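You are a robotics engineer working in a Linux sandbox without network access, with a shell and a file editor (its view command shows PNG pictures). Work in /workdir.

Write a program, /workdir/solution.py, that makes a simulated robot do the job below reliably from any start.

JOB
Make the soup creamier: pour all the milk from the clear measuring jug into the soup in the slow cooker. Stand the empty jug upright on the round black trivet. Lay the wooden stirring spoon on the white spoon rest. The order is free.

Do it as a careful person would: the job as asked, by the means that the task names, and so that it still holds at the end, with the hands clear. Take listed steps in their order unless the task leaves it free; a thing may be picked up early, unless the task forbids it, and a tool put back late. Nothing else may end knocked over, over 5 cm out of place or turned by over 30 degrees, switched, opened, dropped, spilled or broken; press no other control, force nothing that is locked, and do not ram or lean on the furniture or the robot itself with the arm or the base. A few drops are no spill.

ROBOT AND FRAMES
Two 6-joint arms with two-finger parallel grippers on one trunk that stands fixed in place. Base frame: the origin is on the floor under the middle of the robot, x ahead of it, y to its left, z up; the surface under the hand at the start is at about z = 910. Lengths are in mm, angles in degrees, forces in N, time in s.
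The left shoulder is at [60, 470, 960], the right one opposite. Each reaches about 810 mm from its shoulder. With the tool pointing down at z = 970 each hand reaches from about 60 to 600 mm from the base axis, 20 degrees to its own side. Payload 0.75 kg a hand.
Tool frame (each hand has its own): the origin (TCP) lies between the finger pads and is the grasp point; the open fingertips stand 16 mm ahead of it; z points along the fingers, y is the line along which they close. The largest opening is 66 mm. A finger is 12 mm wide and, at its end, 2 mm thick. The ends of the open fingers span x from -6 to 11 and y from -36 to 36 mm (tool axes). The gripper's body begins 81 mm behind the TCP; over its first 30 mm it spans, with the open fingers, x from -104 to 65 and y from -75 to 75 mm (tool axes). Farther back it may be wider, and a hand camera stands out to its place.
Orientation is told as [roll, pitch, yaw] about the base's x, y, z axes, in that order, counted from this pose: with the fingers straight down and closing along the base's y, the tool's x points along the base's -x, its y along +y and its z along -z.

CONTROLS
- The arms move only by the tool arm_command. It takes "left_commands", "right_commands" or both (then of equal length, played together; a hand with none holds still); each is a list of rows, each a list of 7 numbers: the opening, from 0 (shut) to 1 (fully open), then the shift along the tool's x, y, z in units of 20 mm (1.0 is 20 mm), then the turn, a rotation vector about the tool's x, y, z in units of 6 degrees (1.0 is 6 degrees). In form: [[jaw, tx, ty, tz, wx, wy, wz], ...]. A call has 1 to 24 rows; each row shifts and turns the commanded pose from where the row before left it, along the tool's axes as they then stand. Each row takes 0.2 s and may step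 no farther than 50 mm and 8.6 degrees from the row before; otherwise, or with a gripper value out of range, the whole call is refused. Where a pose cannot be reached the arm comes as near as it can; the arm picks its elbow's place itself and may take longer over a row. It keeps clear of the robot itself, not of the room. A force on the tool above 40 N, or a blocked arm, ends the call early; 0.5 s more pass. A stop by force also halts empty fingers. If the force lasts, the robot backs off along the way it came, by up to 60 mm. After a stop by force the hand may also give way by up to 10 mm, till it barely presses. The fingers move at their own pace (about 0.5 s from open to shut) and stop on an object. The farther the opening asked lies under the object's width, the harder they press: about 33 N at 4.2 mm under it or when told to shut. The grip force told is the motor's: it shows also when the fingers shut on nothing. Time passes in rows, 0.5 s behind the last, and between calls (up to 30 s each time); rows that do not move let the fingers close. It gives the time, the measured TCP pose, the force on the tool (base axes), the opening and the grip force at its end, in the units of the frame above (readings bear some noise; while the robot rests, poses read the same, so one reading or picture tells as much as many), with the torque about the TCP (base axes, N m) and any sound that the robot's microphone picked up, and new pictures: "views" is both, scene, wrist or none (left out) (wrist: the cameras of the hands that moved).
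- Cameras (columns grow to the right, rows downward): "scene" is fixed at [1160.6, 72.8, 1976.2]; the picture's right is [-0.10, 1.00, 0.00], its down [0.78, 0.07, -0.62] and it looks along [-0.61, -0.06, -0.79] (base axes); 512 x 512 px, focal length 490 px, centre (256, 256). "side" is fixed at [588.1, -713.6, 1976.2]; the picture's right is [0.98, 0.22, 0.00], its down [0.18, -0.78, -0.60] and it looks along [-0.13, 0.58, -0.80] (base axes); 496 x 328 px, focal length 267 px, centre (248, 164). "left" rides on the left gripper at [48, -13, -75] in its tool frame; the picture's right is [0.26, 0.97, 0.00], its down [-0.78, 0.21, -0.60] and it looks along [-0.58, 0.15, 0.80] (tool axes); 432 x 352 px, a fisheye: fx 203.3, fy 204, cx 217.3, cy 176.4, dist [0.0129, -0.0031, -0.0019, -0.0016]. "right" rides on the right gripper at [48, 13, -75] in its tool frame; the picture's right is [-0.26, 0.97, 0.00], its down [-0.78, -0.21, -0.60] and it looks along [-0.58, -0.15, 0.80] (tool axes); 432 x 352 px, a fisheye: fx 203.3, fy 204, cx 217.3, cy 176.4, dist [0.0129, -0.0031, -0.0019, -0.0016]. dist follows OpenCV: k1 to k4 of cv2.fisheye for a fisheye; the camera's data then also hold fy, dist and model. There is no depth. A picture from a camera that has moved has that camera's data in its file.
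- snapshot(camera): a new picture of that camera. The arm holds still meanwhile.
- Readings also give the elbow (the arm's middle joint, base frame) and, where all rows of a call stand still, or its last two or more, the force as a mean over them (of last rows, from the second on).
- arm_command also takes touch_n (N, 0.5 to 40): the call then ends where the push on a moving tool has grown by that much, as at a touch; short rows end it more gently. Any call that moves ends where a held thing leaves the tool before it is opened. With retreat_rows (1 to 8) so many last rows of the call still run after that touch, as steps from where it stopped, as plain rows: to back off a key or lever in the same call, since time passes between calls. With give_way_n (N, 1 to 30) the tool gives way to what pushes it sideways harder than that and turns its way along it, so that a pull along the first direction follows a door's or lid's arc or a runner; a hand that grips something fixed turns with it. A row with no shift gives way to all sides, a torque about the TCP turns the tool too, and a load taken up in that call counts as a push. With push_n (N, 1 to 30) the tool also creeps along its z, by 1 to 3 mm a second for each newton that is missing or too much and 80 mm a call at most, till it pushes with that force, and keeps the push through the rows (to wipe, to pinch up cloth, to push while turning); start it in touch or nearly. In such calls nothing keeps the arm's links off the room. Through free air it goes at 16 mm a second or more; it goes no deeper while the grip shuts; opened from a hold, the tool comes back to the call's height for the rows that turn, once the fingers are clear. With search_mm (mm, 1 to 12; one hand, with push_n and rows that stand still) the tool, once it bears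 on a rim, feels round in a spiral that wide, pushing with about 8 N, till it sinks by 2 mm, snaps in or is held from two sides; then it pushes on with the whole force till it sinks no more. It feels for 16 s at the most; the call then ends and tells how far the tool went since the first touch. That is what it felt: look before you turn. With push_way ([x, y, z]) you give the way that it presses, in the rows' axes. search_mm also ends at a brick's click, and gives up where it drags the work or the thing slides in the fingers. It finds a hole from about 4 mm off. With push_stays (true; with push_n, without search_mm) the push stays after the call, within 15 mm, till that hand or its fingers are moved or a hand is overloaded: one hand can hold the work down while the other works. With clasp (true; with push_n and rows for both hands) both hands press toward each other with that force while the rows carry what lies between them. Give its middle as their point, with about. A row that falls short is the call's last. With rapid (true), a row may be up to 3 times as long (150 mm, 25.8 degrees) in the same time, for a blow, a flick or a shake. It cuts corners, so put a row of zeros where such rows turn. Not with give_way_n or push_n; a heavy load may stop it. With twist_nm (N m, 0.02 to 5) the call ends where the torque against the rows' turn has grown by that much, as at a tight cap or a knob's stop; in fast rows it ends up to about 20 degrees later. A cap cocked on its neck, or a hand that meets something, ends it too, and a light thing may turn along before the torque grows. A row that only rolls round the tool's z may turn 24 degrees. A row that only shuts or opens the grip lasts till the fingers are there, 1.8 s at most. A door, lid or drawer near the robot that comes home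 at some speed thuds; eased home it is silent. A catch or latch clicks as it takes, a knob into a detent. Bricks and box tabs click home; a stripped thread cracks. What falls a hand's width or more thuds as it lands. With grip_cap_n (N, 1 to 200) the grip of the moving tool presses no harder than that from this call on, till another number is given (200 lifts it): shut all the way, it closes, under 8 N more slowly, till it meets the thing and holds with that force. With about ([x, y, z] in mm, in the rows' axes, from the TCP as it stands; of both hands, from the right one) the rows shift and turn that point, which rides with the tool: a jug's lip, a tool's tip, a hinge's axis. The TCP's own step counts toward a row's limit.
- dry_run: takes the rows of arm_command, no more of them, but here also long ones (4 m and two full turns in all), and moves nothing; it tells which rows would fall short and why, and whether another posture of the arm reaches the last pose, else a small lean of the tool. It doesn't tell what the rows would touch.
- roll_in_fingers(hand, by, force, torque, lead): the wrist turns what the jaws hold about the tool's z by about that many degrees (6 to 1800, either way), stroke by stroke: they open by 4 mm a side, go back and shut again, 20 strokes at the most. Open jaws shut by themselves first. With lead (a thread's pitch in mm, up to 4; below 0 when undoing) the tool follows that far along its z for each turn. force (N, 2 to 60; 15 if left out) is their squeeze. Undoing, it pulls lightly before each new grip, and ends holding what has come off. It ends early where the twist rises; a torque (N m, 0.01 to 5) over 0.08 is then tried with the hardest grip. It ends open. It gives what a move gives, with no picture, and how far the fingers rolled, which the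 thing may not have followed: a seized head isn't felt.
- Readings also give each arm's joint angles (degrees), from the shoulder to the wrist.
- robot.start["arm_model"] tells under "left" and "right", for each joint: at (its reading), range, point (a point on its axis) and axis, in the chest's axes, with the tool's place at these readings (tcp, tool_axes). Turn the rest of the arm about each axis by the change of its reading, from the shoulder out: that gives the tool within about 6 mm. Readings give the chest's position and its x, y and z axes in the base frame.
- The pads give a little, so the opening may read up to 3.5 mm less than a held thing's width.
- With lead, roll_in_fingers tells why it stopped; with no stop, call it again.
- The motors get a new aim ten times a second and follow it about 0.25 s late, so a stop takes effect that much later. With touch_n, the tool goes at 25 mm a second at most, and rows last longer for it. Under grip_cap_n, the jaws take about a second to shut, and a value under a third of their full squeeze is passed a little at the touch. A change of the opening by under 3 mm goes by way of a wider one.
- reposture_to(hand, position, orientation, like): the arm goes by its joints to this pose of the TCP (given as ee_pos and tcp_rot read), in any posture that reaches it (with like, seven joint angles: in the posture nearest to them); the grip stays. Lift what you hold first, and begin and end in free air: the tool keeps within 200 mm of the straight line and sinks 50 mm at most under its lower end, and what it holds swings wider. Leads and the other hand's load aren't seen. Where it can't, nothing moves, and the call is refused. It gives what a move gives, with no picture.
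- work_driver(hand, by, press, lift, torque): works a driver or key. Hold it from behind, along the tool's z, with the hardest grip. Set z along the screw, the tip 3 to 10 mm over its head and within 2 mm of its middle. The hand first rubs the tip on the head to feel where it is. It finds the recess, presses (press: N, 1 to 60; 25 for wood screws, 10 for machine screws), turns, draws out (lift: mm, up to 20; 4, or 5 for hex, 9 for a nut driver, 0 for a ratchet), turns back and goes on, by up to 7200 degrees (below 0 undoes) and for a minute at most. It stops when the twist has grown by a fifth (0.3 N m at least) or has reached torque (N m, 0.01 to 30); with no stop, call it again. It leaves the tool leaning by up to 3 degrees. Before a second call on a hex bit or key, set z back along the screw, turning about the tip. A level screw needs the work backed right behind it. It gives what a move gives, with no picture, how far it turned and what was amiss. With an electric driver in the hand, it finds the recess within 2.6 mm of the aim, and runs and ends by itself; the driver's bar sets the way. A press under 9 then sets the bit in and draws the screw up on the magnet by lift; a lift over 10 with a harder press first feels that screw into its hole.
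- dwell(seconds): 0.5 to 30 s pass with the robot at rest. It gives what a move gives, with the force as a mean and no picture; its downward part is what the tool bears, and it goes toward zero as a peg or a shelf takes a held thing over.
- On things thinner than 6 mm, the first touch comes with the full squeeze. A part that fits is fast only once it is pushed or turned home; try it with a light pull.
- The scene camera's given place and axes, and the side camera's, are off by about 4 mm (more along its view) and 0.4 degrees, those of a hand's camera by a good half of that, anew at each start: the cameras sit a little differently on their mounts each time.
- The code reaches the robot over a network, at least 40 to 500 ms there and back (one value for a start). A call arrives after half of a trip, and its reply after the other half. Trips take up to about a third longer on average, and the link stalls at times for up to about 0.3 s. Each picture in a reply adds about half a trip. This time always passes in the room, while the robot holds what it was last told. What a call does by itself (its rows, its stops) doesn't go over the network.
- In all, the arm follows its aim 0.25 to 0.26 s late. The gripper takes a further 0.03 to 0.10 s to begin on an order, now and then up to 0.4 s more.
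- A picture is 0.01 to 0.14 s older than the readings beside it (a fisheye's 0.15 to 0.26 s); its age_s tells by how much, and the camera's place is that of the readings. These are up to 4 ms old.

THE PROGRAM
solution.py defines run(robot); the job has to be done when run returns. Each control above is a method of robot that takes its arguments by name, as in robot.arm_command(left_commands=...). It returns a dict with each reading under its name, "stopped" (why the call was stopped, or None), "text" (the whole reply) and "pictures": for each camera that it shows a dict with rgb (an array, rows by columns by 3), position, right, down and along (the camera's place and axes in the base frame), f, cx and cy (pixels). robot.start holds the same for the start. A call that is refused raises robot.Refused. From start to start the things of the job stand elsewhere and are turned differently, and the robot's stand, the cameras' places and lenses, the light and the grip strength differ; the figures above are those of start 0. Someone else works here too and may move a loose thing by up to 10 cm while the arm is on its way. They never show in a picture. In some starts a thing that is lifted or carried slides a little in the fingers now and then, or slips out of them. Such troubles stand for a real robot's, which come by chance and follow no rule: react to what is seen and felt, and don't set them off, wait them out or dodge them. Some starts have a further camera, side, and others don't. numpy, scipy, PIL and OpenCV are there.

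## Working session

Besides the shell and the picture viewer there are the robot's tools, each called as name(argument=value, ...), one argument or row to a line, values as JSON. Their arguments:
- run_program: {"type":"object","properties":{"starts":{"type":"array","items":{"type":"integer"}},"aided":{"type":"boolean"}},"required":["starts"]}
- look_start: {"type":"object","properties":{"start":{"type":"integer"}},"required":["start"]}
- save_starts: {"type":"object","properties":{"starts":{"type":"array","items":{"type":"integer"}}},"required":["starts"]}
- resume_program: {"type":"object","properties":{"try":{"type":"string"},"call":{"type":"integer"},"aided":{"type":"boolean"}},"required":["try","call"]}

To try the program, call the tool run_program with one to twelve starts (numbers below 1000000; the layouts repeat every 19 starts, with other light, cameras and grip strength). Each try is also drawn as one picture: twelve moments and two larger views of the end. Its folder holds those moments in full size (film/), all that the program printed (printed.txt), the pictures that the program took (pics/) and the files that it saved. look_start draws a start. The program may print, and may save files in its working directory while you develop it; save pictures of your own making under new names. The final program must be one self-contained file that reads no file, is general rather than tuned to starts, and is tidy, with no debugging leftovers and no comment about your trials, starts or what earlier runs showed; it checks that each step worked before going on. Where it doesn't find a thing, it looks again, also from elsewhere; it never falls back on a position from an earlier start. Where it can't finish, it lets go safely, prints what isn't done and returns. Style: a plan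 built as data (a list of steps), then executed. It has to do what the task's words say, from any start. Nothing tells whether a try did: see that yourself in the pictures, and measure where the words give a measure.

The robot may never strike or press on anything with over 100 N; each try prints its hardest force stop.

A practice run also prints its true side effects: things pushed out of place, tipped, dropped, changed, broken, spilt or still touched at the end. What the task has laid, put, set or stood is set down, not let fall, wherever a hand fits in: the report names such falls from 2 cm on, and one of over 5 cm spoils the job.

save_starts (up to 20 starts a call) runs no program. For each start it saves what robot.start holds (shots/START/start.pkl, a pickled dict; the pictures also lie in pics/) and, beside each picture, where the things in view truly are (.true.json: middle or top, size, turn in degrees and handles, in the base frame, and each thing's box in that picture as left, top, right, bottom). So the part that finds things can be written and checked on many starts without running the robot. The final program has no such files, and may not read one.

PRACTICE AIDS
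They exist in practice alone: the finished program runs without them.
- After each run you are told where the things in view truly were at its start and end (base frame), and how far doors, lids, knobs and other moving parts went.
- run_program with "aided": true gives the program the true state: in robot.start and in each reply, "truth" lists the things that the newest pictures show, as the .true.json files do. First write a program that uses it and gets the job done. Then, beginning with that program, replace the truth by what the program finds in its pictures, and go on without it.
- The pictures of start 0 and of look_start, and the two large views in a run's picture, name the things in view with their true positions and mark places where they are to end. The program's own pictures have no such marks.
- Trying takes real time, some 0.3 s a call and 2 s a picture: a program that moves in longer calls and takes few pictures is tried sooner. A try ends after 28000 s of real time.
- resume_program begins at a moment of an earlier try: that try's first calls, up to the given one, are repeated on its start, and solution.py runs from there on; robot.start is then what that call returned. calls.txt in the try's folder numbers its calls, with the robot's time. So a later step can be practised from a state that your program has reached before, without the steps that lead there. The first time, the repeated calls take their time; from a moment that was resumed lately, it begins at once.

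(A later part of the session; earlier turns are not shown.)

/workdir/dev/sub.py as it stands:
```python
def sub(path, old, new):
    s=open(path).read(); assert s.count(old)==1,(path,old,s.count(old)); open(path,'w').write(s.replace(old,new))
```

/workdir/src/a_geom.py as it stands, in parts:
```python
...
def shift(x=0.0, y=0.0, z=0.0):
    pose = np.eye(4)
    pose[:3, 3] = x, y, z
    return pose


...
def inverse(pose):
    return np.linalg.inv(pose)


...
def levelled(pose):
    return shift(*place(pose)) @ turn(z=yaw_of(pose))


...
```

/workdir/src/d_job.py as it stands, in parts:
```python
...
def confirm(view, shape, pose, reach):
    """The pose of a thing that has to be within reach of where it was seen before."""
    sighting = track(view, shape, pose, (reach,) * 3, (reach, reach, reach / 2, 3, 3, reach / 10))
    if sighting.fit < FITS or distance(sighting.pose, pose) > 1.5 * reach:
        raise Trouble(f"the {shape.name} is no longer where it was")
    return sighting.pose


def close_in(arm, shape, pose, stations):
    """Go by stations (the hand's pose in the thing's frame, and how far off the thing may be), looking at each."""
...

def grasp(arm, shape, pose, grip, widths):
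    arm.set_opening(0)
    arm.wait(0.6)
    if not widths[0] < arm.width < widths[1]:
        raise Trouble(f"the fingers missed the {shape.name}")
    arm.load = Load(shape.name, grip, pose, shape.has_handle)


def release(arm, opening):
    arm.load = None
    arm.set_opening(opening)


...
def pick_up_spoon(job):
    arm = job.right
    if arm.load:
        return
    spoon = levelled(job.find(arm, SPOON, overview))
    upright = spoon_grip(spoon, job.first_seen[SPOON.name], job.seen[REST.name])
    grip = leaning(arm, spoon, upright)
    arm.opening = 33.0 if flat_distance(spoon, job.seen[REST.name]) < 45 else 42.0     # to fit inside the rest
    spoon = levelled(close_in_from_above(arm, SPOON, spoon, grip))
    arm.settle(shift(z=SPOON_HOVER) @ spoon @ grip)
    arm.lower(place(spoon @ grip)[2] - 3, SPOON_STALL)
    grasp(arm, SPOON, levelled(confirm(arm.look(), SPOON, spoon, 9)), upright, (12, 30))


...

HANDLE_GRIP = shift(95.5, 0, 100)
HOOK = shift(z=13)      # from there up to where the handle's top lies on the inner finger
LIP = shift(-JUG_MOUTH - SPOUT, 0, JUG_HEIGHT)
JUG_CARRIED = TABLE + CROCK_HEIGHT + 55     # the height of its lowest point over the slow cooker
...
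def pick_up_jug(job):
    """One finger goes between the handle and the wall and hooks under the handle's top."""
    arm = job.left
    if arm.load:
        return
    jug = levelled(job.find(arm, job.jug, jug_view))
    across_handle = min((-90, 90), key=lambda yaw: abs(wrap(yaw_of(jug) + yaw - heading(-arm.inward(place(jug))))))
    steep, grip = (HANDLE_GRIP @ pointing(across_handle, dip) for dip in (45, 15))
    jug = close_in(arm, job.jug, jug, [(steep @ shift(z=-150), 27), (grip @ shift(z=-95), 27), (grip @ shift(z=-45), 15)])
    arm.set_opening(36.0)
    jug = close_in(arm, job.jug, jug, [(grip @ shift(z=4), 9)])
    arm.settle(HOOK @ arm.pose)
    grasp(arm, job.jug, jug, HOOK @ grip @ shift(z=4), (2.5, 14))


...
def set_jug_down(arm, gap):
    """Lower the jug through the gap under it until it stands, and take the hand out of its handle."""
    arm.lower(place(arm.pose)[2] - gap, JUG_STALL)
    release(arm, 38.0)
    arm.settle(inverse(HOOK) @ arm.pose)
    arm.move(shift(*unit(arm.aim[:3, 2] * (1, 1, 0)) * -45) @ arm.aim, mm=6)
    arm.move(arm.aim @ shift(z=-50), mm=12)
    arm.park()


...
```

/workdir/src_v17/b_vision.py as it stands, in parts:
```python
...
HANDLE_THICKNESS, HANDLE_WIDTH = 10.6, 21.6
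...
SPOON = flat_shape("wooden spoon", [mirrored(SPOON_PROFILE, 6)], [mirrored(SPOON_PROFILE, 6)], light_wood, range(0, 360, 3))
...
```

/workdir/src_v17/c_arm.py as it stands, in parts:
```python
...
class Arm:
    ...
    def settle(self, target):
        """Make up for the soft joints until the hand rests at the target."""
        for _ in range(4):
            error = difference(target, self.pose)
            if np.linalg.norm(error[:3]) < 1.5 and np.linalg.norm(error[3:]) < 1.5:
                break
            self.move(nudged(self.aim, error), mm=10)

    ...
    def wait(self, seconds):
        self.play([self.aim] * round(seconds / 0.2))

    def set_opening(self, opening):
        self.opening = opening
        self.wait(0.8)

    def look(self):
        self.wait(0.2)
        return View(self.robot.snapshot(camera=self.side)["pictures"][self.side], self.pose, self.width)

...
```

```bash
cd /workdir; cat src/b_vision.py
```

```text
# ---------------------------------------------------------------- pictures

LENS_CIRCLE = 1.08      # radians from a fisheye's axis that hold picture
FINGER = np.array([(14, -3, 5), (5, -3, 5), (-19, 4, -60), (-14, 4, -75), (28, 4, -48), (29, 22, -47),
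                   (29, 22, -60), (23, 25, -75), (-14, 25, -75)], float)


class View:
    """A picture with its camera, and which of its pixels show the room."""

    def __init__(self, picture, tool=None, opening=None):
        self.lens = picture
        self.rgb = np.asarray(picture["rgb"], np.float32)
        self.eye = np.asarray(picture["position"], float)
        self.axes = np.array([picture["right"], picture["down"], picture["along"]], float)
        self.on_hand = tool is not None
        self.shown = np.zeros(self.rgb.shape[:2], np.float32)
        self.shown[3:-3, 3:-3] = 1
        if self.on_hand:
            rows, columns = np.indices(self.shown.shape)
            self.shown[np.hypot(columns - picture["cx"], rows - picture["cy"]) > LENS_CIRCLE * picture["f"]] = 0
            for side in (-1, 1):
                self.hide(carry(tool, (FINGER + (0, opening / 2, 0)) * (1, side, 1)))

    def project(self, points):
        x, y, z = np.moveaxis((points - self.eye) @ self.axes.T, -1, 0)
        lens = self.lens
        if lens.get("model") == "fisheye":
            radius = np.hypot(x, y) + 1e-9
            angle = np.arctan2(radius, z)
            scale = angle * np.polyval([*lens["dist"][::-1], 1], np.minimum(angle, 1.4) ** 2) / radius
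        else:
            scale = 1 / np.maximum(z, 1)
        return np.stack([lens["cx"] + lens["f"] * scale * x, lens["cy"] + lens.get("fy", lens["f"]) * scale * y], -1)

    def hide(self, corners):
        """Rule out the pixels that a convex body covers."""
        hull = cv2.convexHull(np.int32(np.round(self.project(corners))))
        cv2.fillConvexPoly(self.shown, hull, 0)
        cv2.polylines(self.shown, [hull], True, 0, 7)

    @cached_property
    def smooth(self):
        return cv2.GaussianBlur(self.rgb, (0, 0), 0.7)

    @cached_property
    def edges(self):
        return edge_directions(self.smooth, self.white)

    def edge_along(self, pixels, normals):
        """At each pixel, how well an edge with that normal shows, from -1 to 1."""
        return (sample(self.edges, pixels) * doubled(normals)).sum(-1) * sample(self.shown, pixels)

    @cached_property
    def white(self):
        """The colour of white things on the table in this picture."""
        rgb, shown = self.from_above(TABLE, TABLE_AREA, 10.0)
        pixels = rgb[shown > 0.5] if (shown > 0.5).sum() > 200 else self.rgb.reshape(-1, 3)
        level = pixels.min(1)
        return np.maximum(pixels[level >= np.percentile(level, 92)].mean(0), 100)

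    def from_above(self, height, area, pitch):
        """The picture laid flat on a level plane; rows run along y and columns along x."""
        x, y = np.meshgrid(np.arange(area[0], area[1], pitch), np.arange(area[2], area[3], pitch))
        pixels = self.project(np.stack([x, y, np.full_like(x, height)], -1))
        return sample(self.smooth, pixels), sample(self.shown, pixels)


def sample(image, pixels):
    return cv2.remap(image, np.ascontiguousarray(pixels, np.float32), None, cv2.INTER_LINEAR)


def edge_directions(rgb, white):
    """Per pixel, the direction across its edge as a doubled angle, of length 1 where the edge is clear."""
    dx, dy = (cv2.Sobel(rgb, -1, *order, scale=1 / 8) for order in ((1, 0), (0, 1)))
    xx, yy, xy = (cv2.GaussianBlur(part.mean(2), (0, 0), 0.7) for part in (dx * dx, dy * dy, dx * dy))
    faint = float(0.012 * white.mean()) ** 2
    return np.dstack([xx - yy, 2 * xy]) / (xx + yy + faint)[..., None]


def doubled(normals):
    x, y = normals[..., 0], normals[..., 1]
    return np.stack([x * x - y * y, 2 * x * y], -1)


def across(tangents):
    return unit(tangents[..., ::-1] * (1, -1))


# ---------------------------------------------------------------- the shapes of the things

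TABLE_AREA = (150.0, 950.0, -800.0, 620.0)

JUG_HEIGHT, JUG_FOOT, JUG_MOUTH, SPOUT = 145.0, 50.0, 60.0, 12.0
HANDLE_THICKNESS, HANDLE_WIDTH = 10.6, 21.6
HANDLE_LINE = [(93, 36), (95.6, 115), (94.4, 121.3), (90.7, 126.9), (85, 130.6), (78.5, 131.8), (63, 131.8)]
CROCK_HEIGHT, CROCK_OPENING, CROCK_OUTSIDE = 217.0, (139.0, 108.0), (172.0, 140.0)
TRIVET_HEIGHT, TRIVET_RADIUS = 19.0, 90.0
SPOON_PROFILE = [(-164.5, 2), (-160, 8), (-153, 12.8), (-143, 13.6), (-36, 11.2), (24, 9.9), (51, 10.3), (60, 14.2),
                 (73, 21.5), (85, 27), (102, 31.6), (121, 33.5), (138, 32.2), (153, 27.3), (160, 19), (164.5, 7)]
REST_PROFILE = [(-109, 6), (-103.5, 17), (-91, 22.7), (-17, 24), (-1.5, 35.5), (16, 43.5), (44, 47.5), (70, 44.5),
                (88, 36), (100, 25), (109, 10)]


@dataclass(frozen=True)
class Shape:
    """How a thing looks, in its own frame: origin on the table, x along the thing."""
    name: str
    outline: Callable       # the eye's place -> the lines that show as edges
    level_lines: list       # those of them that are level and the same from everywhere
    patch: list             # level rings that bound a part of known colour
    colour: Callable        # white-balanced pixels -> how well each fits that colour, 0 to 1
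    yaws: range
    sure: float = 0.72      # the least merit that counts as a find
    has_handle: bool = False


def oval(a, b, z, count=48):
    angles = np.linspace(0, 2 * np.pi, count + 1)
    return np.c_[a * np.cos(angles), b * np.sin(angles), np.full(count + 1, z)]


def evenly(line, step):
    line = np.asarray(line, float)
    length = np.r_[0, np.cumsum(np.linalg.norm(np.diff(line, axis=0), axis=1))]
    marks = np.linspace(0, length[-1], max(3, int(length[-1] / step) + 1))
    return np.stack([np.interp(marks, length, column) for column in line.T], -1)


def mirrored(profile, z):
    half = np.c_[profile, np.full(len(profile), z)]
    return evenly(np.vstack([half, half[::-1] * (1, -1, 1), half[:1]]), 7)


def ramp(value, zero, one):
    return np.clip((value - zero) / (one - zero), 0, 1)


def saturation(rgb):
    return 1 - rgb.min(-1) / (rgb.max(-1) + 0.02)


def white_glaze(rgb):
    return ramp(rgb.min(-1), 0.5, 0.75) * ramp(saturation(rgb), 0.35, 0.2)


def milk_white(rgb):
    return ramp(rgb.min(-1), 0.2, 0.35) * ramp(saturation(rgb), 0.4, 0.25)


def cast_iron(rgb):
    return ramp(rgb.max(-1), 0.75, 0.5) * ramp(saturation(rgb), 0.5, 0.3)


def light_wood(rgb):
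    return ramp(rgb[..., 1], 0.22, 0.36) * ramp(1 - rgb[..., 2] / (rgb[..., 0] + 0.02), 0.15, 0.35)


def jug_rim():
    rim = oval(1, 1, JUG_HEIGHT, 60)
    from_spout = np.arctan2(rim[:, 1], -rim[:, 0])
    rim[:, :2] *= (JUG_MOUTH + SPOUT * np.exp(-(from_spout / 0.3) ** 2))[:, None]
    return rim


RIM = jug_rim()
HANDLE = evenly([(x, 0, z) for x, z in HANDLE_LINE], 4.5)


def handle_outline(eye):
    def skin(directions):
        return (directions * HANDLE_THICKNESS + np.tanh(5 * directions) * (0, HANDLE_WIDTH - HANDLE_THICKNESS, 0)) / 2
    sight = unit(HANDLE - eye)
    out = unit(np.cross(np.gradient(HANDLE, axis=0), sight))
    angles = np.radians(np.linspace(20, 160, 9))[:, None]
    round_end = np.cos(angles) * out[0] + np.sin(angles) * np.cross(out[0], sight[0])
    return [HANDLE + skin(out), HANDLE - skin(out), HANDLE[0] + skin(round_end)]


def jug_outline(eye):
    taper = (JUG_MOUTH - JUG_FOOT) / JUG_HEIGHT
    half = np.arccos(np.clip((JUG_FOOT + taper * eye[2]) / (np.hypot(*eye[:2]) + 1e-9), -1, 0.99))
    front = np.radians(heading(eye)) + half * np.linspace(-1, 1, 21)
    lines = [RIM, np.c_[JUG_FOOT * np.cos(front), JUG_FOOT * np.sin(front), np.ones(21)]]
    heights = np.linspace(6, 105, 15)
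    for angle in front[[0, -1]]:
        radii = JUG_FOOT + taper * heights
        lines.append(np.c_[radii * np.cos(angle), radii * np.sin(angle), heights])
    return lines + handle_outline(eye)


def flat_shape(name, lines, *looks):
    return Shape(name, lambda eye: lines, lines, *looks)


def jug_shape(level):
    radius = JUG_FOOT - 2.5 + (JUG_MOUTH - JUG_FOOT) * level / JUG_HEIGHT
    milk = oval(radius, radius, level, 52)
    return Shape("measuring jug", lambda eye: jug_outline(eye) + [milk], [oval(JUG_MOUTH, JUG_MOUTH, JUG_HEIGHT), milk],
                 [oval(42, 42, level)], milk_white, range(1), sure=0.55, has_handle=True)


FULL_JUG, EMPTY_JUG = jug_shape(28.4), jug_shape(3.0)
CROCK = flat_shape("slow cooker", [oval(*CROCK_OPENING, CROCK_HEIGHT - 9, 72), oval(*CROCK_OUTSIDE, CROCK_HEIGHT - 6, 72)],
                   [oval(166, 134, CROCK_HEIGHT - 6), oval(146, 115, CROCK_HEIGHT - 6)], white_glaze, range(0, 180, 6), 0.6)
TRIVET = flat_shape("trivet", [oval(89, 89, TRIVET_HEIGHT - 3, 72)],
                    [oval(88, 88, TRIVET_HEIGHT - 3), oval(78, 78, TRIVET_HEIGHT - 3)], cast_iron, range(1), 0.6)
SPOON = flat_shape("wooden spoon", [mirrored(SPOON_PROFILE, 6)], [mirrored(SPOON_PROFILE, 6)], light_wood, range(0, 360, 3))
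REST = flat_shape("spoon rest", [mirrored(REST_PROFILE, 22)], [mirrored(REST_PROFILE, 22)], white_glaze, range(0, 360, 4))


# ---------------------------------------------------------------- finding a shape in a picture

@dataclass
class Sighting:
    pose: np.ndarray
    shown: float        # the share of the outline that lies in view
    matched: float      # the share of the whole outline that lies on edges of the picture
    colour: float

    @property
    def merit(self):
        """How sure a find this is, from 0 to 1; most of the thing has to be in view."""
        return self.matched / max(self.shown, 0.6) * min(1.0, self.colour / 0.6)

    @property
    def fit(self):
        """How well the part in view fits, from 0 to 1."""
        return self.matched / max(self.shown, 0.25)


def trace(view, outline, pose):
    """The outline's points in the thing's frame, and their pixels and normals in the picture."""
    lines = outline(carry(inverse(pose), view.eye))
    points = np.vstack(lines)
    tangents = unit(np.vstack([np.gradient(line, axis=0) for line in lines]))
    pixels = view.project(carry(pose, points))
    return points, pixels, across(view.project(carry(pose, points + tangents)) - pixels)


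def nearest_edges(view, pixels, normals, reach):
    """Along each normal, the offset of the likeliest edge and how clear it is (0 to 1)."""
    steps = np.arange(-reach - 1, reach + 1.01, 0.5)
    probes = pixels[:, None] + normals[:, None] * steps[:, None]
    beside = across(normals)[:, None] * 1.3
    profile = sum(sample(view.smooth, probes + side * beside) for side in (-1, 0, 1)) / 3
    slope = np.sqrt(((profile[:, 2:] - profile[:, :-2]) ** 2).mean(2))
    before, here, after = slope[:, :-2], slope[:, 1:-1], slope[:, 2:]
    steps, probes = steps[2:-2], probes[:, 2:-2]
    clear = ramp(view.edge_along(probes, normals[:, None]), 0.05, 0.5) * (here > before) * (here >= after)
    rank = clear * here ** 0.4 * np.exp(-(steps / reach) ** 2)
    best = np.arange(len(pixels)), rank.argmax(1)
    peak = (after[best] - before[best]) / (2 * here[best] - before[best] - after[best] + 1e-6)
    return steps[best[1]] + 0.25 * np.clip(peak, -1, 1), clear[best]


def polish(view, shape, pose, prior, spread):
    """Pull the pose onto the picture's edges; it is held to the prior by the spread of its six parts."""
    probes = 0.1 * np.eye(6)
    for reach in (6, 5, 4, 3, 2.5, 2, 2):
        points, pixels, normals = trace(view, shape.outline, pose)
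        offsets, clear = nearest_edges(view, pixels, normals, reach)
        slopes = np.stack([((view.project(carry(nudged(pose, probe), points)) - pixels) * normals).sum(1) / 0.1
                           for probe in probes], 1)
        astray, change, noise = difference(pose, prior), np.zeros(6), reach / 3
        for _ in range(4):
            weights = clear / (noise ** 2 + (offsets - slopes @ change) ** 2) / 2
            change = np.linalg.solve(slopes.T * weights @ slopes + np.diag(spread ** -2),
                                     slopes.T * weights @ offsets - astray / spread ** 2)
        pose = nudged(pose, change)
    return judge(view, shape, pose)


def judge(view, shape, pose):
    _, pixels, normals = trace(view, shape.outline, pose)
    offsets, clear = nearest_edges(view, pixels, normals, 2.5)
    shown = sample(view.shown, pixels[None])[0]
    mask, half = patch_mask(shape, 0, 4.0)
    inside = np.c_[(columns - half) * 4.0, (rows - half) * 4.0, np.full(len(rows), shape.patch[0][0, 2])]
    spots = view.project(carry(pose, inside))[None]
    seen = sample(view.shown, spots)
    colour = (shape.colour(sample(view.smooth, spots) / view.white) * seen).sum() / (seen.sum() + 1)
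    return Sighting(pose, shown.mean(), (clear * ramp(np.abs(offsets), 1.8, 0.8)).mean(), colour)


def patch_mask(shape, yaw, pitch):
    half = int(np.linalg.norm(shape.patch[0][:, :2], axis=1).max() / pitch) + 1
    mask = np.zeros((2 * half + 1,) * 2, np.float32)
    cv2.fillPoly(mask, [np.int32(np.round(carry(turn(z=yaw), ring)[:, :2] / pitch)) + half for ring in shape.patch], 1)
    return mask, half


def line_kernel(line, yaw, pitch):
    line = carry(turn(z=yaw), evenly(line, pitch))[:, :2]
    half = int(np.abs(line).max() / pitch) + 2
    kernel = np.zeros((2 * half + 1, 2 * half + 1, 2), np.float32)
    columns, rows = (np.int32(np.round(line / pitch)) + half).T
    np.add.at(kernel, (rows, columns), doubled(across(np.gradient(line, axis=0))) / len(line))
    return kernel


def candidates(view, shape, area, floor, count=4, pitch=4.0):
    """The level poses in the area at which the shape's level lines and colour fit best."""
    rgb, shown = view.from_above(floor + shape.patch[0][0, 2], area, pitch)
    size = [fft.next_fast_len(int(n + 180 / pitch), True) for n in shown.shape]
    tint = fft.rfft2(np.float32((shape.colour(rgb / view.white) - 0.5) * shown), size)
    fields = []
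    for line in shape.level_lines:
        rgb, shown = view.from_above(floor + line[0, 2], area, pitch)
        inside = cv2.erode(shown, np.ones((3, 3), np.uint8))
        fields += [fft.rfft2(part * inside, size) for part in cv2.split(edge_directions(rgb, view.white))]

    def correlate(spectra, kernels):
        product = 0
        for spectrum, kernel in zip(spectra, kernels):
            padded = np.zeros(size, np.float32)
            span = np.arange(len(kernel)) - len(kernel) // 2
            padded[np.ix_(-span, -span)] = kernel
            product = product + spectrum * fft.rfft2(padded)
        return fft.irfft2(product, size)[:shown.shape[0], :shown.shape[1]]

    scores = []
    for yaw in shape.yaws:
        lines = [part for line in shape.level_lines for part in cv2.split(line_kernel(line, yaw, pitch))]
        mask, _ = patch_mask(shape, yaw, pitch)
        scores.append(correlate(fields, lines) * (0.5 + correlate([tint], [mask / mask.sum()])))
    score, which = np.max(scores, 0), np.argmax(scores, 0)
    for _ in range(count):
        row, column = np.unravel_index(score.argmax(), score.shape)
        yield shift(area[0] + column * pitch, area[2] + row * pitch, floor) @ turn(z=shape.yaws[which[row, column]])
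        cv2.circle(score, (int(column), int(row)), int(25 / pitch), -1, -1)


def handle_turns(view, pose):
    """The jug's pose turned about its axis to the two yaws at which handle and spout fit best."""
    def outline(eye):
        return handle_outline(eye) + [RIM[22:39]]
    poses = [pose @ turn(z=yaw) for yaw in range(0, 360, 3)]
    traces = [trace(view, outline, turned) for turned in poses]
    score = view.edge_along(np.array([t[1] for t in traces]), np.array([t[2] for t in traces])).mean(1)
    first = score.argmax()
    score[np.abs(wrap(3 * (np.arange(len(poses)) - first))) < 20] = -1
    return [poses[first], poses[score.argmax()]]


def spread_of(view):
    """How far a level thing may seem out of place and tilted, given how well the camera's pose is known."""
    return np.array([30, 30, 10, 3, 3, 30.0] if view.on_hand else [30, 30, 4, 0.4, 0.4, 30.0])


def around(pose, mm):
    x, y, _ = place(pose)
    return x - mm, x + mm, y - mm, y + mm


def search(view, shape, area=TABLE_AREA, floor=TABLE):
    """The best sighting of the shape standing anywhere in the area."""
    found, spread = [], spread_of(view)
    for pose in candidates(view, shape, area, floor):
        if shape.has_handle:
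            round_body = flat_shape(shape.name, shape.level_lines, shape.patch, shape.colour, shape.yaws)
            body = polish(view, round_body, pose, pose, spread).pose
            found += [polish(view, shape, turned, shift(*place(pose)) @ turn(z=yaw_of(turned)), spread)
                      for turned in handle_turns(view, body)]
        else:
            found.append(polish(view, shape, pose, pose, spread))
    return max(found, key=lambda sighting: sighting.merit)


def track(view, shape, guess, reach=(30, 30, 18), spread=None):
    """The best sighting of the shape within reach of a guessed pose."""
    moves = np.stack(np.meshgrid(*(np.arange(-r, r + 1, 3.0) for r in reach)), -1).reshape(-1, 3)
    points, _, normals = trace(view, shape.outline, guess)
    score = view.edge_along(view.project(carry(guess, points[::2]) + moves[:, None]), normals[::2]).mean(1)
    found = []
    for _ in range(3):
        move = moves[score.argmax()]
        found.append(polish(view, shape, shift(*move) @ guess, guess, np.array(spread or spread_of(view), float)))
        score[np.linalg.norm(moves - move, axis=1) < 10] = -1
    return max(found, key=lambda sighting: sighting.matched)


def spot(view, shape, guess):
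    """The shape's pose at a guess, where it may be half hidden, or wherever it has been pushed from there; else None."""
    near = track(view, shape, guess)
    if near.fit > 0.8 and near.shown > 0.4 and near.colour > 0.4:
        return near.pose
    best = max(near, search(view, shape, around(guess, 300), place(guess)[2]), key=lambda sighting: sighting.merit)
    return best.pose if best.merit > shape.sure else None


def hide_spoon(view, spoon):
    for part in (SPOON_PROFILE[:7], SPOON_PROFILE[6:]):
        view.hide(carry(spoon, np.vstack([mirrored(part, 2), mirrored(part, 10)])))
```

```bash
cd /workdir; cat dev/log.py; echo ------; cat dev/mk.py; echo ------; cat dev/probe5.py; echo -----; cat build.sh; cat dev/sub.py; ls runs | tail -30
```

```text
# ======== development logging
import pickle, time, builtins
def print(*a):
    with open('log.txt','a') as f: builtins.print(*a,file=f)
    if not str(a[0]).startswith((' ','==')) or 'MOVED' in a[0] or 'SOUND' in a[0]: builtins.print(*[str(x)[:170] for x in a])
np.set_printoptions(suppress=True,precision=1,linewidth=220)
_T={}; _pic=[0]
def _P(p): return np.r_[place(p),yaw_of(p),rotation_vector(p[:3,:3]@levelled(p)[:3,:3].T)[:2]]
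_NAMES={'slow cooker':'stoneware crock'}
def _true(name):
    o=_T.get(_NAMES.get(name,name))
    if not o: return ''
    P=shift(*o['centre'])@turn(z=o['yaw'])
    if 'jug' in name: P=P@shift(x=-14)
    return 'true %s yaw %s tilt %s z %s'%(place(P),o['yaw'],o['tilt'],o['foot_top_z'])
def _wrap(name):
    f=globals()[name]
    def g(view,shape,*a,**k):
        _d[0]+=1; r=f(view,shape,*a,**k); _d[0]-=1
        if _d[0]==0:
            print('   #%d %s %s %s'%(view.n,view.cam,name,shape.name+(' (empty)' if shape is EMPTY_JUG else '')),_P(r.pose),'merit %.2f fit %.2f shown %.2f col %.2f'%(r.merit,r.fit,r.shown,r.colour),_true(shape.name))
            _LOG.append(dict(n=view.n,cam=view.cam,fn=name,shape=shape.name,empty=shape is EMPTY_JUG,args=a,pose=r.pose,merit=r.merit,fit=r.fit,shown=r.shown,tool=view.tool,opening=view.opening,truth=dict(_T))); pickle.dump(_LOG,open('log.pkl','wb'))
        return r
    globals()[name]=g
_d=[0]; _LOG=[]; _last=['']
for _n in('search','track'): _wrap(_n)
_vi=View.__init__
def _init(self,picture,tool=None,opening=None): _vi(self,picture,tool,opening); self.n=_pic[0]; self.cam=_last[0]; self.tool=tool; self.opening=opening
View.__init__=_init
def _show(a,tag):
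    r=a.reading;h=a.side
    print('   %s %s t %.0f'%(h,tag,r['time']),place(a.pose),'err',difference(a.pose,a.aim)[:3],'F',r[h+'_force'],'tw %.2f'%(np.dot(r[h+'_torque'],a.pose[:3,2])),'gf',r[h+'_gripper_force'],'w',a.width,'q',np.delete(r[h+'_joint angles'],2).round(0),r.get('stopped') or '',_true(a.load.name) if a.load else '',r.get('sound') or '')
_low=[False]
_play=Arm.play
def _p(self,poses):
    try: _play(self,poses)
    finally:
        if 'out of reach' in self.reading['text']: print('   SHORT',[l for l in self.reading['text'].split('\n') if 'out of reach' in l])
        if len(poses)>5 or _low[0] or self.reading.get('stopped'): _show(self,'lower' if _low[0] else 'move')
Arm.play=_p
_lower=Arm.lower
def _l(self,h,s):
    print('   lower to %.1f'%h); _low[0]=True
    try: return _lower(self,h,s)
    finally: _low[0]=False
Arm.lower=_l
_attempt=attempt
def attempt(job,*steps):
    def named(s):
        def g(job): print('==',s.__name__); s(job)
        g.__name__=s.__name__; return g
    return _attempt(job,*map(named,steps))
_J=[]
_ji=Job.__init__
def _jinit(s,r): _ji(s,r); _J.append(s)
Job.__init__=_jinit
def _held(n): return any(a.load and a.load.name==n for j in _J for a in(j.left,j.right))
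class _R:
    def __init__(s,r): s.r=r; s.start=r.start; s.Refused=r.Refused; s.note(r.start)
    def note(s,o):
        t=o.get('truth') or []
        for x in t:
            old=_T.get(x['name'])
            if old and x['name'] in('measuring jug','stoneware crock','trivet','wooden spoon','spoon rest') and not _held(x['name']) and np.hypot(*np.subtract(x['centre'],old['centre'])[:2])>12: print('   MOVED',x['name'],old['centre'],old['yaw'],'->',x['centre'],x['yaw'],'t',o.get('time'))
            if x['name'] in('measuring jug','stoneware crock','trivet','wooden spoon','spoon rest'): _T[x['name']]=x
        if 'text' in o:
            for l in o['text'].split('\n'):
                if any(k in l.lower() for k in('sound','thud','heard','click')): print('   SOUND',l)
        return o
    def snapshot(s,camera): _pic[0]+=1; _last[0]=camera; return s.note(s.r.snapshot(camera=camera))
    def arm_command(s,**k): return s.note(s.r.arm_command(**k))
    def reposture_to(s,**k): print('   REPOSTURE',k); return s.note(s.r.reposture_to(**k))
_run=run
def run(robot): _run(_R(robot))
_grasp=grasp
def grasp(arm,*a):
    try: _grasp(arm,*a)
    finally: _show(arm,'grasped')
_release=release
def release(arm,o):
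    n=arm.load.name; b=_true(n); _release(arm,o); _show(arm,'released'); print('     ',b); arm.look(); print('     ',_true(n))
------
# mk.py "{start: scenario}" -> builds a scenario solution.py
import sys,pickle,hashlib,numpy as np,subprocess
sc=eval(sys.argv[1]); sig={}
for i in sc:
    d=pickle.load(open(f'/workdir/shots/{i}/start.pkl','rb')); sig[hashlib.md5(np.round(d['pictures']['scene']['position'],1).tobytes()).hexdigest()[:8]]=i
assert len(sig)==len(sc)
subprocess.run(['/workdir/build.sh','log'])
open('/workdir/solution.py','a').write('\nSCENARIOS=%r\n_SIG=%r\n'%(sc,sig)+open('/workdir/dev/scen.py').read())
------

# ======== probe: narrow, go deep, slides
np.set_printoptions(suppress=True,precision=1,linewidth=200)
def run(robot):
    arm=Arm(robot,"left"); arm.opening=36
    p0=arm.pose
    def show(tag):
        t=[t for t in robot.snapshot(camera="left")["truth"] if t["name"]=="measuring jug"][0]
        print(tag,arm.reading["time"],place(arm.pose),arm.width,t["centre"],t["yaw"],t["tilt"],'rel',np.array(t["handles"][0])-place(arm.pose))
    show('start')
    arm.set_opening(NARROW); show('narrow')
    arm.settle(p0@shift(z=DEEP)); show('deep')
    arm.settle(shift(z=UP)@arm.pose); show('up')
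    arm.set_opening(0); arm.wait(0.6); show('shut')
    arm.move(shift(z=40)@arm.aim,mm=5); show('lift'); arm.move(shift(z=230)@arm.aim,mm=10); show('high')
    for i in range(N):
        arm.move(shift(z=-180)@arm.aim,arm.aim,mm=15); show('')
-----
#!/bin/sh
cd /workdir; cat src/a_geom.py src/b_vision.py src/c_arm.py src/d_job.py > solution.py
[ "$1" = log ] && cat dev/log.py >> solution.py
python3 -c "import solution" && wc -l solution.py; rm -rf __pycache__
def sub(path, old, new):
    s=open(path).read(); assert s.count(old)==1,(path,old,s.count(old)); open(path,'w').write(s.replace(old,new))
033_start69
034_start69
035_start69
036_start69
037_start69
038_start69
039_start69
040_start69
041_start47
041_start51
041_start53
041_start61
041_start69
041_start74
042_start100
042_start101
042_start102
042_start103
042_start104
042_start105
042_start106
042_start107
042_start108
042_start109
043_start104
044_start104
045_start104
046_start104
047_start104
048_start104
```

```bash
cd /workdir; for r in 043 044 045 046 047 048; do echo "== $r"; cat runs/${r}_start104/printed.txt | cut -c1-200 | head -40; done; cat dev/scen.py; cat runs/042_start104/calls.txt | sed -n 95,150p | cut -c1-150
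```

```text
== 043
190.3 [ 453.2   60.5 1084.3] 7.5 0.11 [462.0, -3.0, 1037.0] 70.0 2 [961.0, 1113.0] handle in tool [30. 26. 36.] None
== 044
132.0 [ 371.6  266.5 1058. ] 9.8 0.36 [385.0, 208.0, 1009.0] 87.0 4 [930.0, 1087.0] handle in tool [32. 21. 26.] None
== 045
131.1 9.9 fit 0.57 shown 0.28 [-8.8 -2.9 -6.4] [-0.8  0.1 -2.6]
139.9 9.5 fit 0.63 shown 0.28 [-4.8 -4.8 -2.8] [-2.5 -4.   0.6]
146.6 9.5 fit 0.60 shown 0.32 [-13.4  -3.6   3. ] [ 8.5 -3.1  5.9]
153.3 9.5 fit 0.55 shown 0.32 [-9.7 -3.3  6.2] [ 4.9 -3.4  4.3]
160.1 9.5 fit 0.52 shown 0.32 [-10.4  -3.2   6. ] [ 5.2 -3.5  4.7]
166.9 9.5 fit 0.56 shown 0.32 [-11.7  -3.2   5.3] [ 5.8 -3.4  5. ]
173.6 9.4 fit 0.54 shown 0.29 [-5.7 -3.6  3.7] [ 1.9 -4.   5.4]
180.4 9.4 fit 0.69 shown 0.25 [ 0.3 -3.1  8.2] [-0.  -3.5 -1.2]
187.1 9.4 fit 0.57 shown 0.33 [-10.6  -3.4   9.5] [ 5.5 -3.   2.4]
193.8 9.4 fit 0.57 shown 0.33 [-11.1  -3.4   9.9] [ 5.4 -3.1  2.1]
200.7 9.4 fit 0.62 shown 0.33 [-11.5  -3.3   9.9] [ 5.6 -3.3  2. ]
207.4 9.4 fit 0.44 shown 0.34 [-18.   -0.6  13.7] [-2.5 -0.9 -8.3]
214.2 9.4 fit 0.43 shown 0.35 [-8.7 -2.6 13.3] [ 2.3 -1.8  0.3]
220.9 8.9 fit 0.40 shown 0.34 [-10.3  -1.7  14.4] [ 6.3 -0.8  1.2]
== 046
132.7 10.1 fit 0.66 shown 0.26 [-7.2 -3.5 -2.9] [ 1.5 -0.9 -3.5]
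141.7 9.3 fit 0.62 shown 0.30 [-7.5 -4.3  3.2] [-1.5 -4.4 -1.7]
148.4 9.2 fit 0.56 shown 0.31 [-7.1 -4.2  4.1] [-1.9 -4.3 -2.2]
155.2 9.3 fit 0.56 shown 0.33 [-13.5  -3.    6.7] [ 5.5 -2.5  0.5]
162.0 9.3 fit 0.49 shown 0.33 [-11.   -3.    6.1] [ 1.9 -2.5 -2. ]
168.6 9.3 fit 0.59 shown 0.25 [ 2.2 -2.2 10.1] [-0.7 -2.2 -2.3]
175.3 9.3 fit 0.57 shown 0.31 [-6.2 -2.5  8.5] [-0.6 -3.2 -2.6]
182.1 9.3 fit 0.71 shown 0.25 [-1.  -3.5  5. ] [-0.2 -3.3  2.9]
188.8 9.2 fit 0.42 shown 0.35 [-16.7  -1.9   2.1] [ 0.7 -0.8  1.4]
195.5 9.2 fit 0.54 shown 0.33 [-9.8 -2.8 14.6] [ 1.2 -3.  -5.2]
202.2 9.2 fit 0.49 shown 0.32 [-9.  -2.3 14.6] [ 1.8 -2.4 -5.9]
209.0 9.2 fit 0.59 shown 0.32 [-10.6  -3.1  16.3] [ 5.  -2.6 -2.3]
215.8 9.2 fit 0.41 shown 0.34 [-12.9  -1.7   2.8] [-3.  -0.5 -1.7]
222.5 9.2 fit 0.48 shown 0.34 [-15.2  -2.3   3.1] [-1.3 -1.  -1. ]
== 047
start [ 372.4  268.3 1012.3] 36.2 [386.0, 210.0, 983.0] 87.0 1 [909.0, 1056.0] [390.0, 291.0, 989.0] rel [ 17.6  22.7 -23.3]
up 0 deep 0 open 30 [ 372.4  268.3 1012.3] 36.2 [386.0, 210.0, 983.0] 87.0 1 [909.0, 1056.0] [390.0, 291.0, 989.0] rel [ 17.6  22.7 -23.3]
up 0 deep 8 open 30 [ 381.1  267.9 1009.7] 29.7 [387.0, 209.0, 983.0] 86.0 1 [909.0, 1056.0] [392.0, 289.0, 989.0] rel [ 10.9  21.1 -20.7]
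up 0 deep 16 open 30 [ 389.5  267.  1008.1] 29.9 [393.0, 206.0, 983.0] 84.0 1 [909.0, 1058.0] [402.0, 286.0, 989.0] rel [ 12.5  19.  -19.1]
up 0 deep 22 open 30 [ 392.9  267.6 1005.4] 29.9 [397.0, 206.0, 983.0] 83.0 1 [909.0, 1057.0] [407.0, 286.0, 989.0] rel [ 14.1  18.4 -16.4]
up 0 deep 28 open 30 [ 398.8  267.4 1005.4] 29.9 [402.0, 204.0, 983.0] 81.0 1 [909.0, 1058.0] [415.0, 284.0, 989.0] rel [ 16.2  16.6 -16.4]
up 5 deep 28 open 30 [ 399.5  266.  1013. ] 29.9 [403.0, 204.0, 983.0] 81.0 1 [909.0, 1058.0] [416.0, 283.0, 989.0] rel [ 16.5  17.  -24. ]
up 9 deep 28 open 30 [ 399.5  266.4 1015. ] 29.9 [403.0, 204.0, 983.0] 81.0 1 [909.0, 1057.0] [416.0, 283.0, 989.0] rel [ 16.5  16.6 -26. ]
up 13 deep 28 open 30 [ 399.1  267.7 1017.6] 29.9 [403.0, 203.0, 983.0] 81.0 1 [909.0, 1057.0] [415.0, 283.0, 989.0] rel [ 15.9  15.3 -28.6]
up 17 deep 28 open 30 [ 399.6  266.9 1021.1] 29.9 [403.0, 203.0, 983.0] 81.0 1 [909.0, 1057.0] [415.0, 283.0, 989.0] rel [ 15.4  16.1 -32.1]
up 17 deep 28 open 0 [ 400.1  266.7 1022.6] 9.5 [408.0, 207.0, 983.0] 85.0 1 [910.0, 1057.0] [415.0, 287.0, 990.0] rel [ 14.9  20.3 -32.6]
== 048
start 124.8 [ 372.4  268.3 1012.3] 36.2 [386.0, 210.0, 983.0] 87.0 1 rel [ 17.6  22.7 -23.3]
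narrow 126.7 [ 372.9  267.5 1012.8] 16.8 [386.0, 210.0, 983.0] 87.0 1 rel [ 16.1  23.5 -23.8]
deep 128.7 [ 388.1  267.7 1008.5] 16.8 [392.0, 209.0, 983.0] 88.0 1 rel [  5.9  22.3 -19.5]
up 132.4 [ 388.9  267.9 1024.9] 16.8 [395.0, 210.0, 983.0] 85.0 1 rel [ 13.1  22.1 -35.9]
shut 135.4 [ 388.6  268.9 1024.8] 9.7 [395.0, 209.0, 983.0] 85.0 1 rel [ 13.4  20.1 -35.8]
lift 137.8 [ 387.2  271.2 1056. ] 9.8 [392.0, 212.0, 1010.0] 85.0 2 rel [ 11.8  20.8 -38. ]
high 143.2 [ 386.4  270.8 1294. ] 9.8 [384.0, 202.0, 1242.0] 82.0 4 rel [  8.6  11.2 -46. ]
 148.8 [ 385.8  271.6 1293.5] 9.8 [383.0, 203.0, 1241.0] 82.0 4 rel [  9.2  10.4 -45.5]
 154.4 [ 386.6  271.3 1293.9] 9.7 [395.0, 203.0, 1240.0] 86.0 2 rel [ 13.4  11.7 -44.9]
 160.0 [ 386.1  268.6 1291.5] 9.7 [394.0, 200.0, 1237.0] 86.0 2 rel [ 13.9  11.4 -44.5]
 165.6 [ 389.6  268.8 1294.2] 9.7 [398.0, 200.0, 1240.0] 86.0 2 rel [ 13.4  11.2 -45.2]
 171.2 [ 386.1  270.2 1293.3] 9.7 [394.0, 202.0, 1239.0] 86.0 2 rel [ 13.9  11.8 -45.3]
 176.8 [ 388.7  270.2 1294.4] 9.7 [397.0, 201.0, 1240.0] 86.0 2 rel [ 13.3  10.8 -45.4]
 182.3 [ 385.9  270.3 1293.1] 9.7 [394.0, 202.0, 1239.0] 86.0 2 rel [ 13.1  11.7 -45.1]
 188.0 [ 386.5  267.6 1294.8] 9.7 [403.0, 199.0, 1239.0] 85.0 8 rel [ 22.5  11.4 -44.8]
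 193.6 [ 385.6  271.2 1292. ] 9.5 [404.0, 203.0, 1235.0] 86.0 5 rel [ 23.4  11.8 -46. ]
 199.2 [ 386.5  270.  1294.8] 9.5 [405.0, 202.0, 1237.0] 86.0 5 rel [ 23.5  12.  -46.8]

# ======== development scenarios
import os, hashlib
_run2=run
def _which(robot):
    return SCENARIOS.get(_SIG.get(hashlib.md5(np.round(robot.start['pictures']['scene']['position'],1).tobytes()).hexdigest()[:8]),{})
def run(robot):
    sc=_which(robot); print('SCENARIO',sc)
    R=_R(robot)
    if sc.get('noside'): R.start=dict(R.start,pictures={k:v for k,v in R.start['pictures'].items() if k!='side'})
    job=Job(R)
    if 'spoon' in sc:
        dx,dy,dyaw=sc['spoon']
        attempt(job,measure_rest,pick_up_spoon)
        if job.right.load:
            job.right.load.origin=nudged(job.right.load.origin,np.array([dx,dy,0,0,0,dyaw])); attempt(job,put_spoon_back,park)
    if 'jug' in sc:
        dx,dy,dyaw=sc['jug']
        attempt(job,find_crock,pick_up_jug,lift_jug)
        if job.left.load:
            job.left.load.origin=nudged(job.left.load.origin,np.array([dx,dy,0,0,0,dyaw])); attempt(job,put_jug_back,park)
    job.seen.clear(); print('PREPARED',_true('measuring jug'),_true('wooden spoon'))
    if 'late' in sc:
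        f=Job.find; todo=dict(sc['late'])
        def find(self,arm,shape,vp):
            p=f(self,arm,shape,vp)
            if shape.name in todo:
                dx,dy,dyaw=todo.pop(shape.name); p=self.seen[shape.name]=nudged(p,np.array([dx,dy,0,0,0,dyaw]))
            return p
        Job.find=find
    plan=PLAN
    if sc.get('redo'):
        def once(c):
            st=[True]
            def check(job):
                c.check(job)
                if st[0]: st[0]=False; raise Trouble('forced redo')
            check.__name__=c.check.__name__
            import dataclasses; return dataclasses.replace(c,check=check)
        plan=[once(c) for c in PLAN]
    if sc.get('shut'):
        globals()['SHUT']=11.0
    if 'blind' in sc:
        fs=Job.fixed_sightings
        Job.fixed_sightings=lambda self,shape: {} if shape.name in sc['blind'] else fs(self,shape)
    if 'only' in sc: plan=[plan[sc['only']]]
    for c in plan: print('RESULT',carry_out(job,c),c.words)
95 116.2 s arm_command
96 117.0 s arm_command
97 117.1 s snapshot
98 118.9 s arm_command
99 119.8 s arm_command
100 120.6 s arm_command
101 120.7 s snapshot
102 122.6 s arm_command
103 124.0 s arm_command
104 124.8 s arm_command
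105 125.7 s arm_command
106 125.8 s snapshot
107 127.1 s arm_command
108 127.9 s arm_command
109 129.6 s arm_command
110 130.8 s arm_command
111 133.0 s arm_command
112 138.4 s arm_command
113 143.3 s arm_command
114 143.5 s snapshot
115 144.1 s snapshot
116 150.6 s arm_command
117 151.8 s arm_command
118 157.7 s arm_command
119 162.9 s arm_command
120 167.6 s arm_command
121 173.3 s arm_command
122 175.9 s arm_command
123 176.0 s snapshot
124 176.4 s snapshot
125 180.1 s arm_command
126 180.9 s arm_command
127 181.0 s snapshot
128 186.7 s arm_command
129 189.1 s arm_command
130 190.7 s arm_command
131 191.5 s arm_command
132 191.6 s snapshot
133 197.9 s arm_command
134 199.4 s arm_command
135 202.2 s arm_command
136 202.4 s snapshot
137 203.2 s snapshot
138 206.0 s arm_command
139 210.0 s arm_command
140 210.1 s snapshot
141 210.5 s snapshot
142 214.2 s arm_command
143 215.0 s arm_command
144 215.1 s snapshot
145 218.4 s arm_command
146 220.0 s arm_command
147 220.9 s arm_command
148 221.0 s snapshot
149 227.8 s arm_command
150 228.6 s arm_command
```

```bash
cd /workdir; cat > /tmp/e1.py <<'EOF'
exec(open('dev/sub.py').read())
D='src/d_job.py'; C='src/c_arm.py'
sub(D,'''def grasp(arm, shape, pose, grip, widths):
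    arm.set_opening(0)
    arm.wait(0.6)
    if not''','''def grasp(arm, shape, pose, grip, widths):
    """Take the thing as the hand's load, if the shut fingers show it between them."""
    if not''')
sub(D,'''    grasp(arm, SPOON, levelled(confirm(arm.look(), SPOON, spoon, 9)), upright, (12, 30))
''','''    spoon = levelled(confirm(arm.look(), SPOON, spoon, 9))
    arm.shut()
    grasp(arm, SPOON, spoon, upright, (12, 30))
''')
sub(D,'''HANDLE_GRIP = shift(95.5, 0, 100)
HOOK = shift(z=13)      # from there up to where the handle's top lies on the inner finger
''','''HANDLE_GRIP = shift(95.5, 0, 107)
HANDLE_DEPTHS = (14, 20, 26)    # how far the grasp point goes past the handle's middle, try by try
CAGED = 9.0     # under this width, the handle lies behind the pads' ridge and cannot slide off the fingertips
''')
sub(D,'''    """One finger goes between the handle and the wall and hooks under the handle's top."""
''','''    """One finger goes between the handle and the wall, close under the handle's top."""
''')
sub(D,'''    jug = close_in(arm, job.jug, jug, [(grip @ shift(z=4), 9)])
    arm.settle(HOOK @ arm.pose)
    grasp(arm, job.jug, jug, HOOK @ grip @ shift(z=4), (2.5, 14))
''','''    jug = close_in(arm, job.jug, jug, [(grip @ shift(z=-3), 9)])
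    for depth in HANDLE_DEPTHS:
        arm.set_opening(HANDLE_THICKNESS + 4)
        arm.settle(jug @ grip @ shift(z=depth))
        arm.shut()
        if arm.width < CAGED:
            break
    grasp(arm, job.jug, jug, grip @ shift(z=HANDLE_DEPTHS[0]), (2, 14))
''')
sub(D,'''    release(arm, 38.0)
    arm.settle(inverse(HOOK) @ arm.pose)
''','''    release(arm, 32.0)
''')
sub(C,'''    def look(self):''','''    def shut(self):
        self.opening = 0.0
        self.wait(1.4)

    def look(self):''')
EOF
python3 /tmp/e1.py && ./build.sh log
```

```text
1218 solution.py
```

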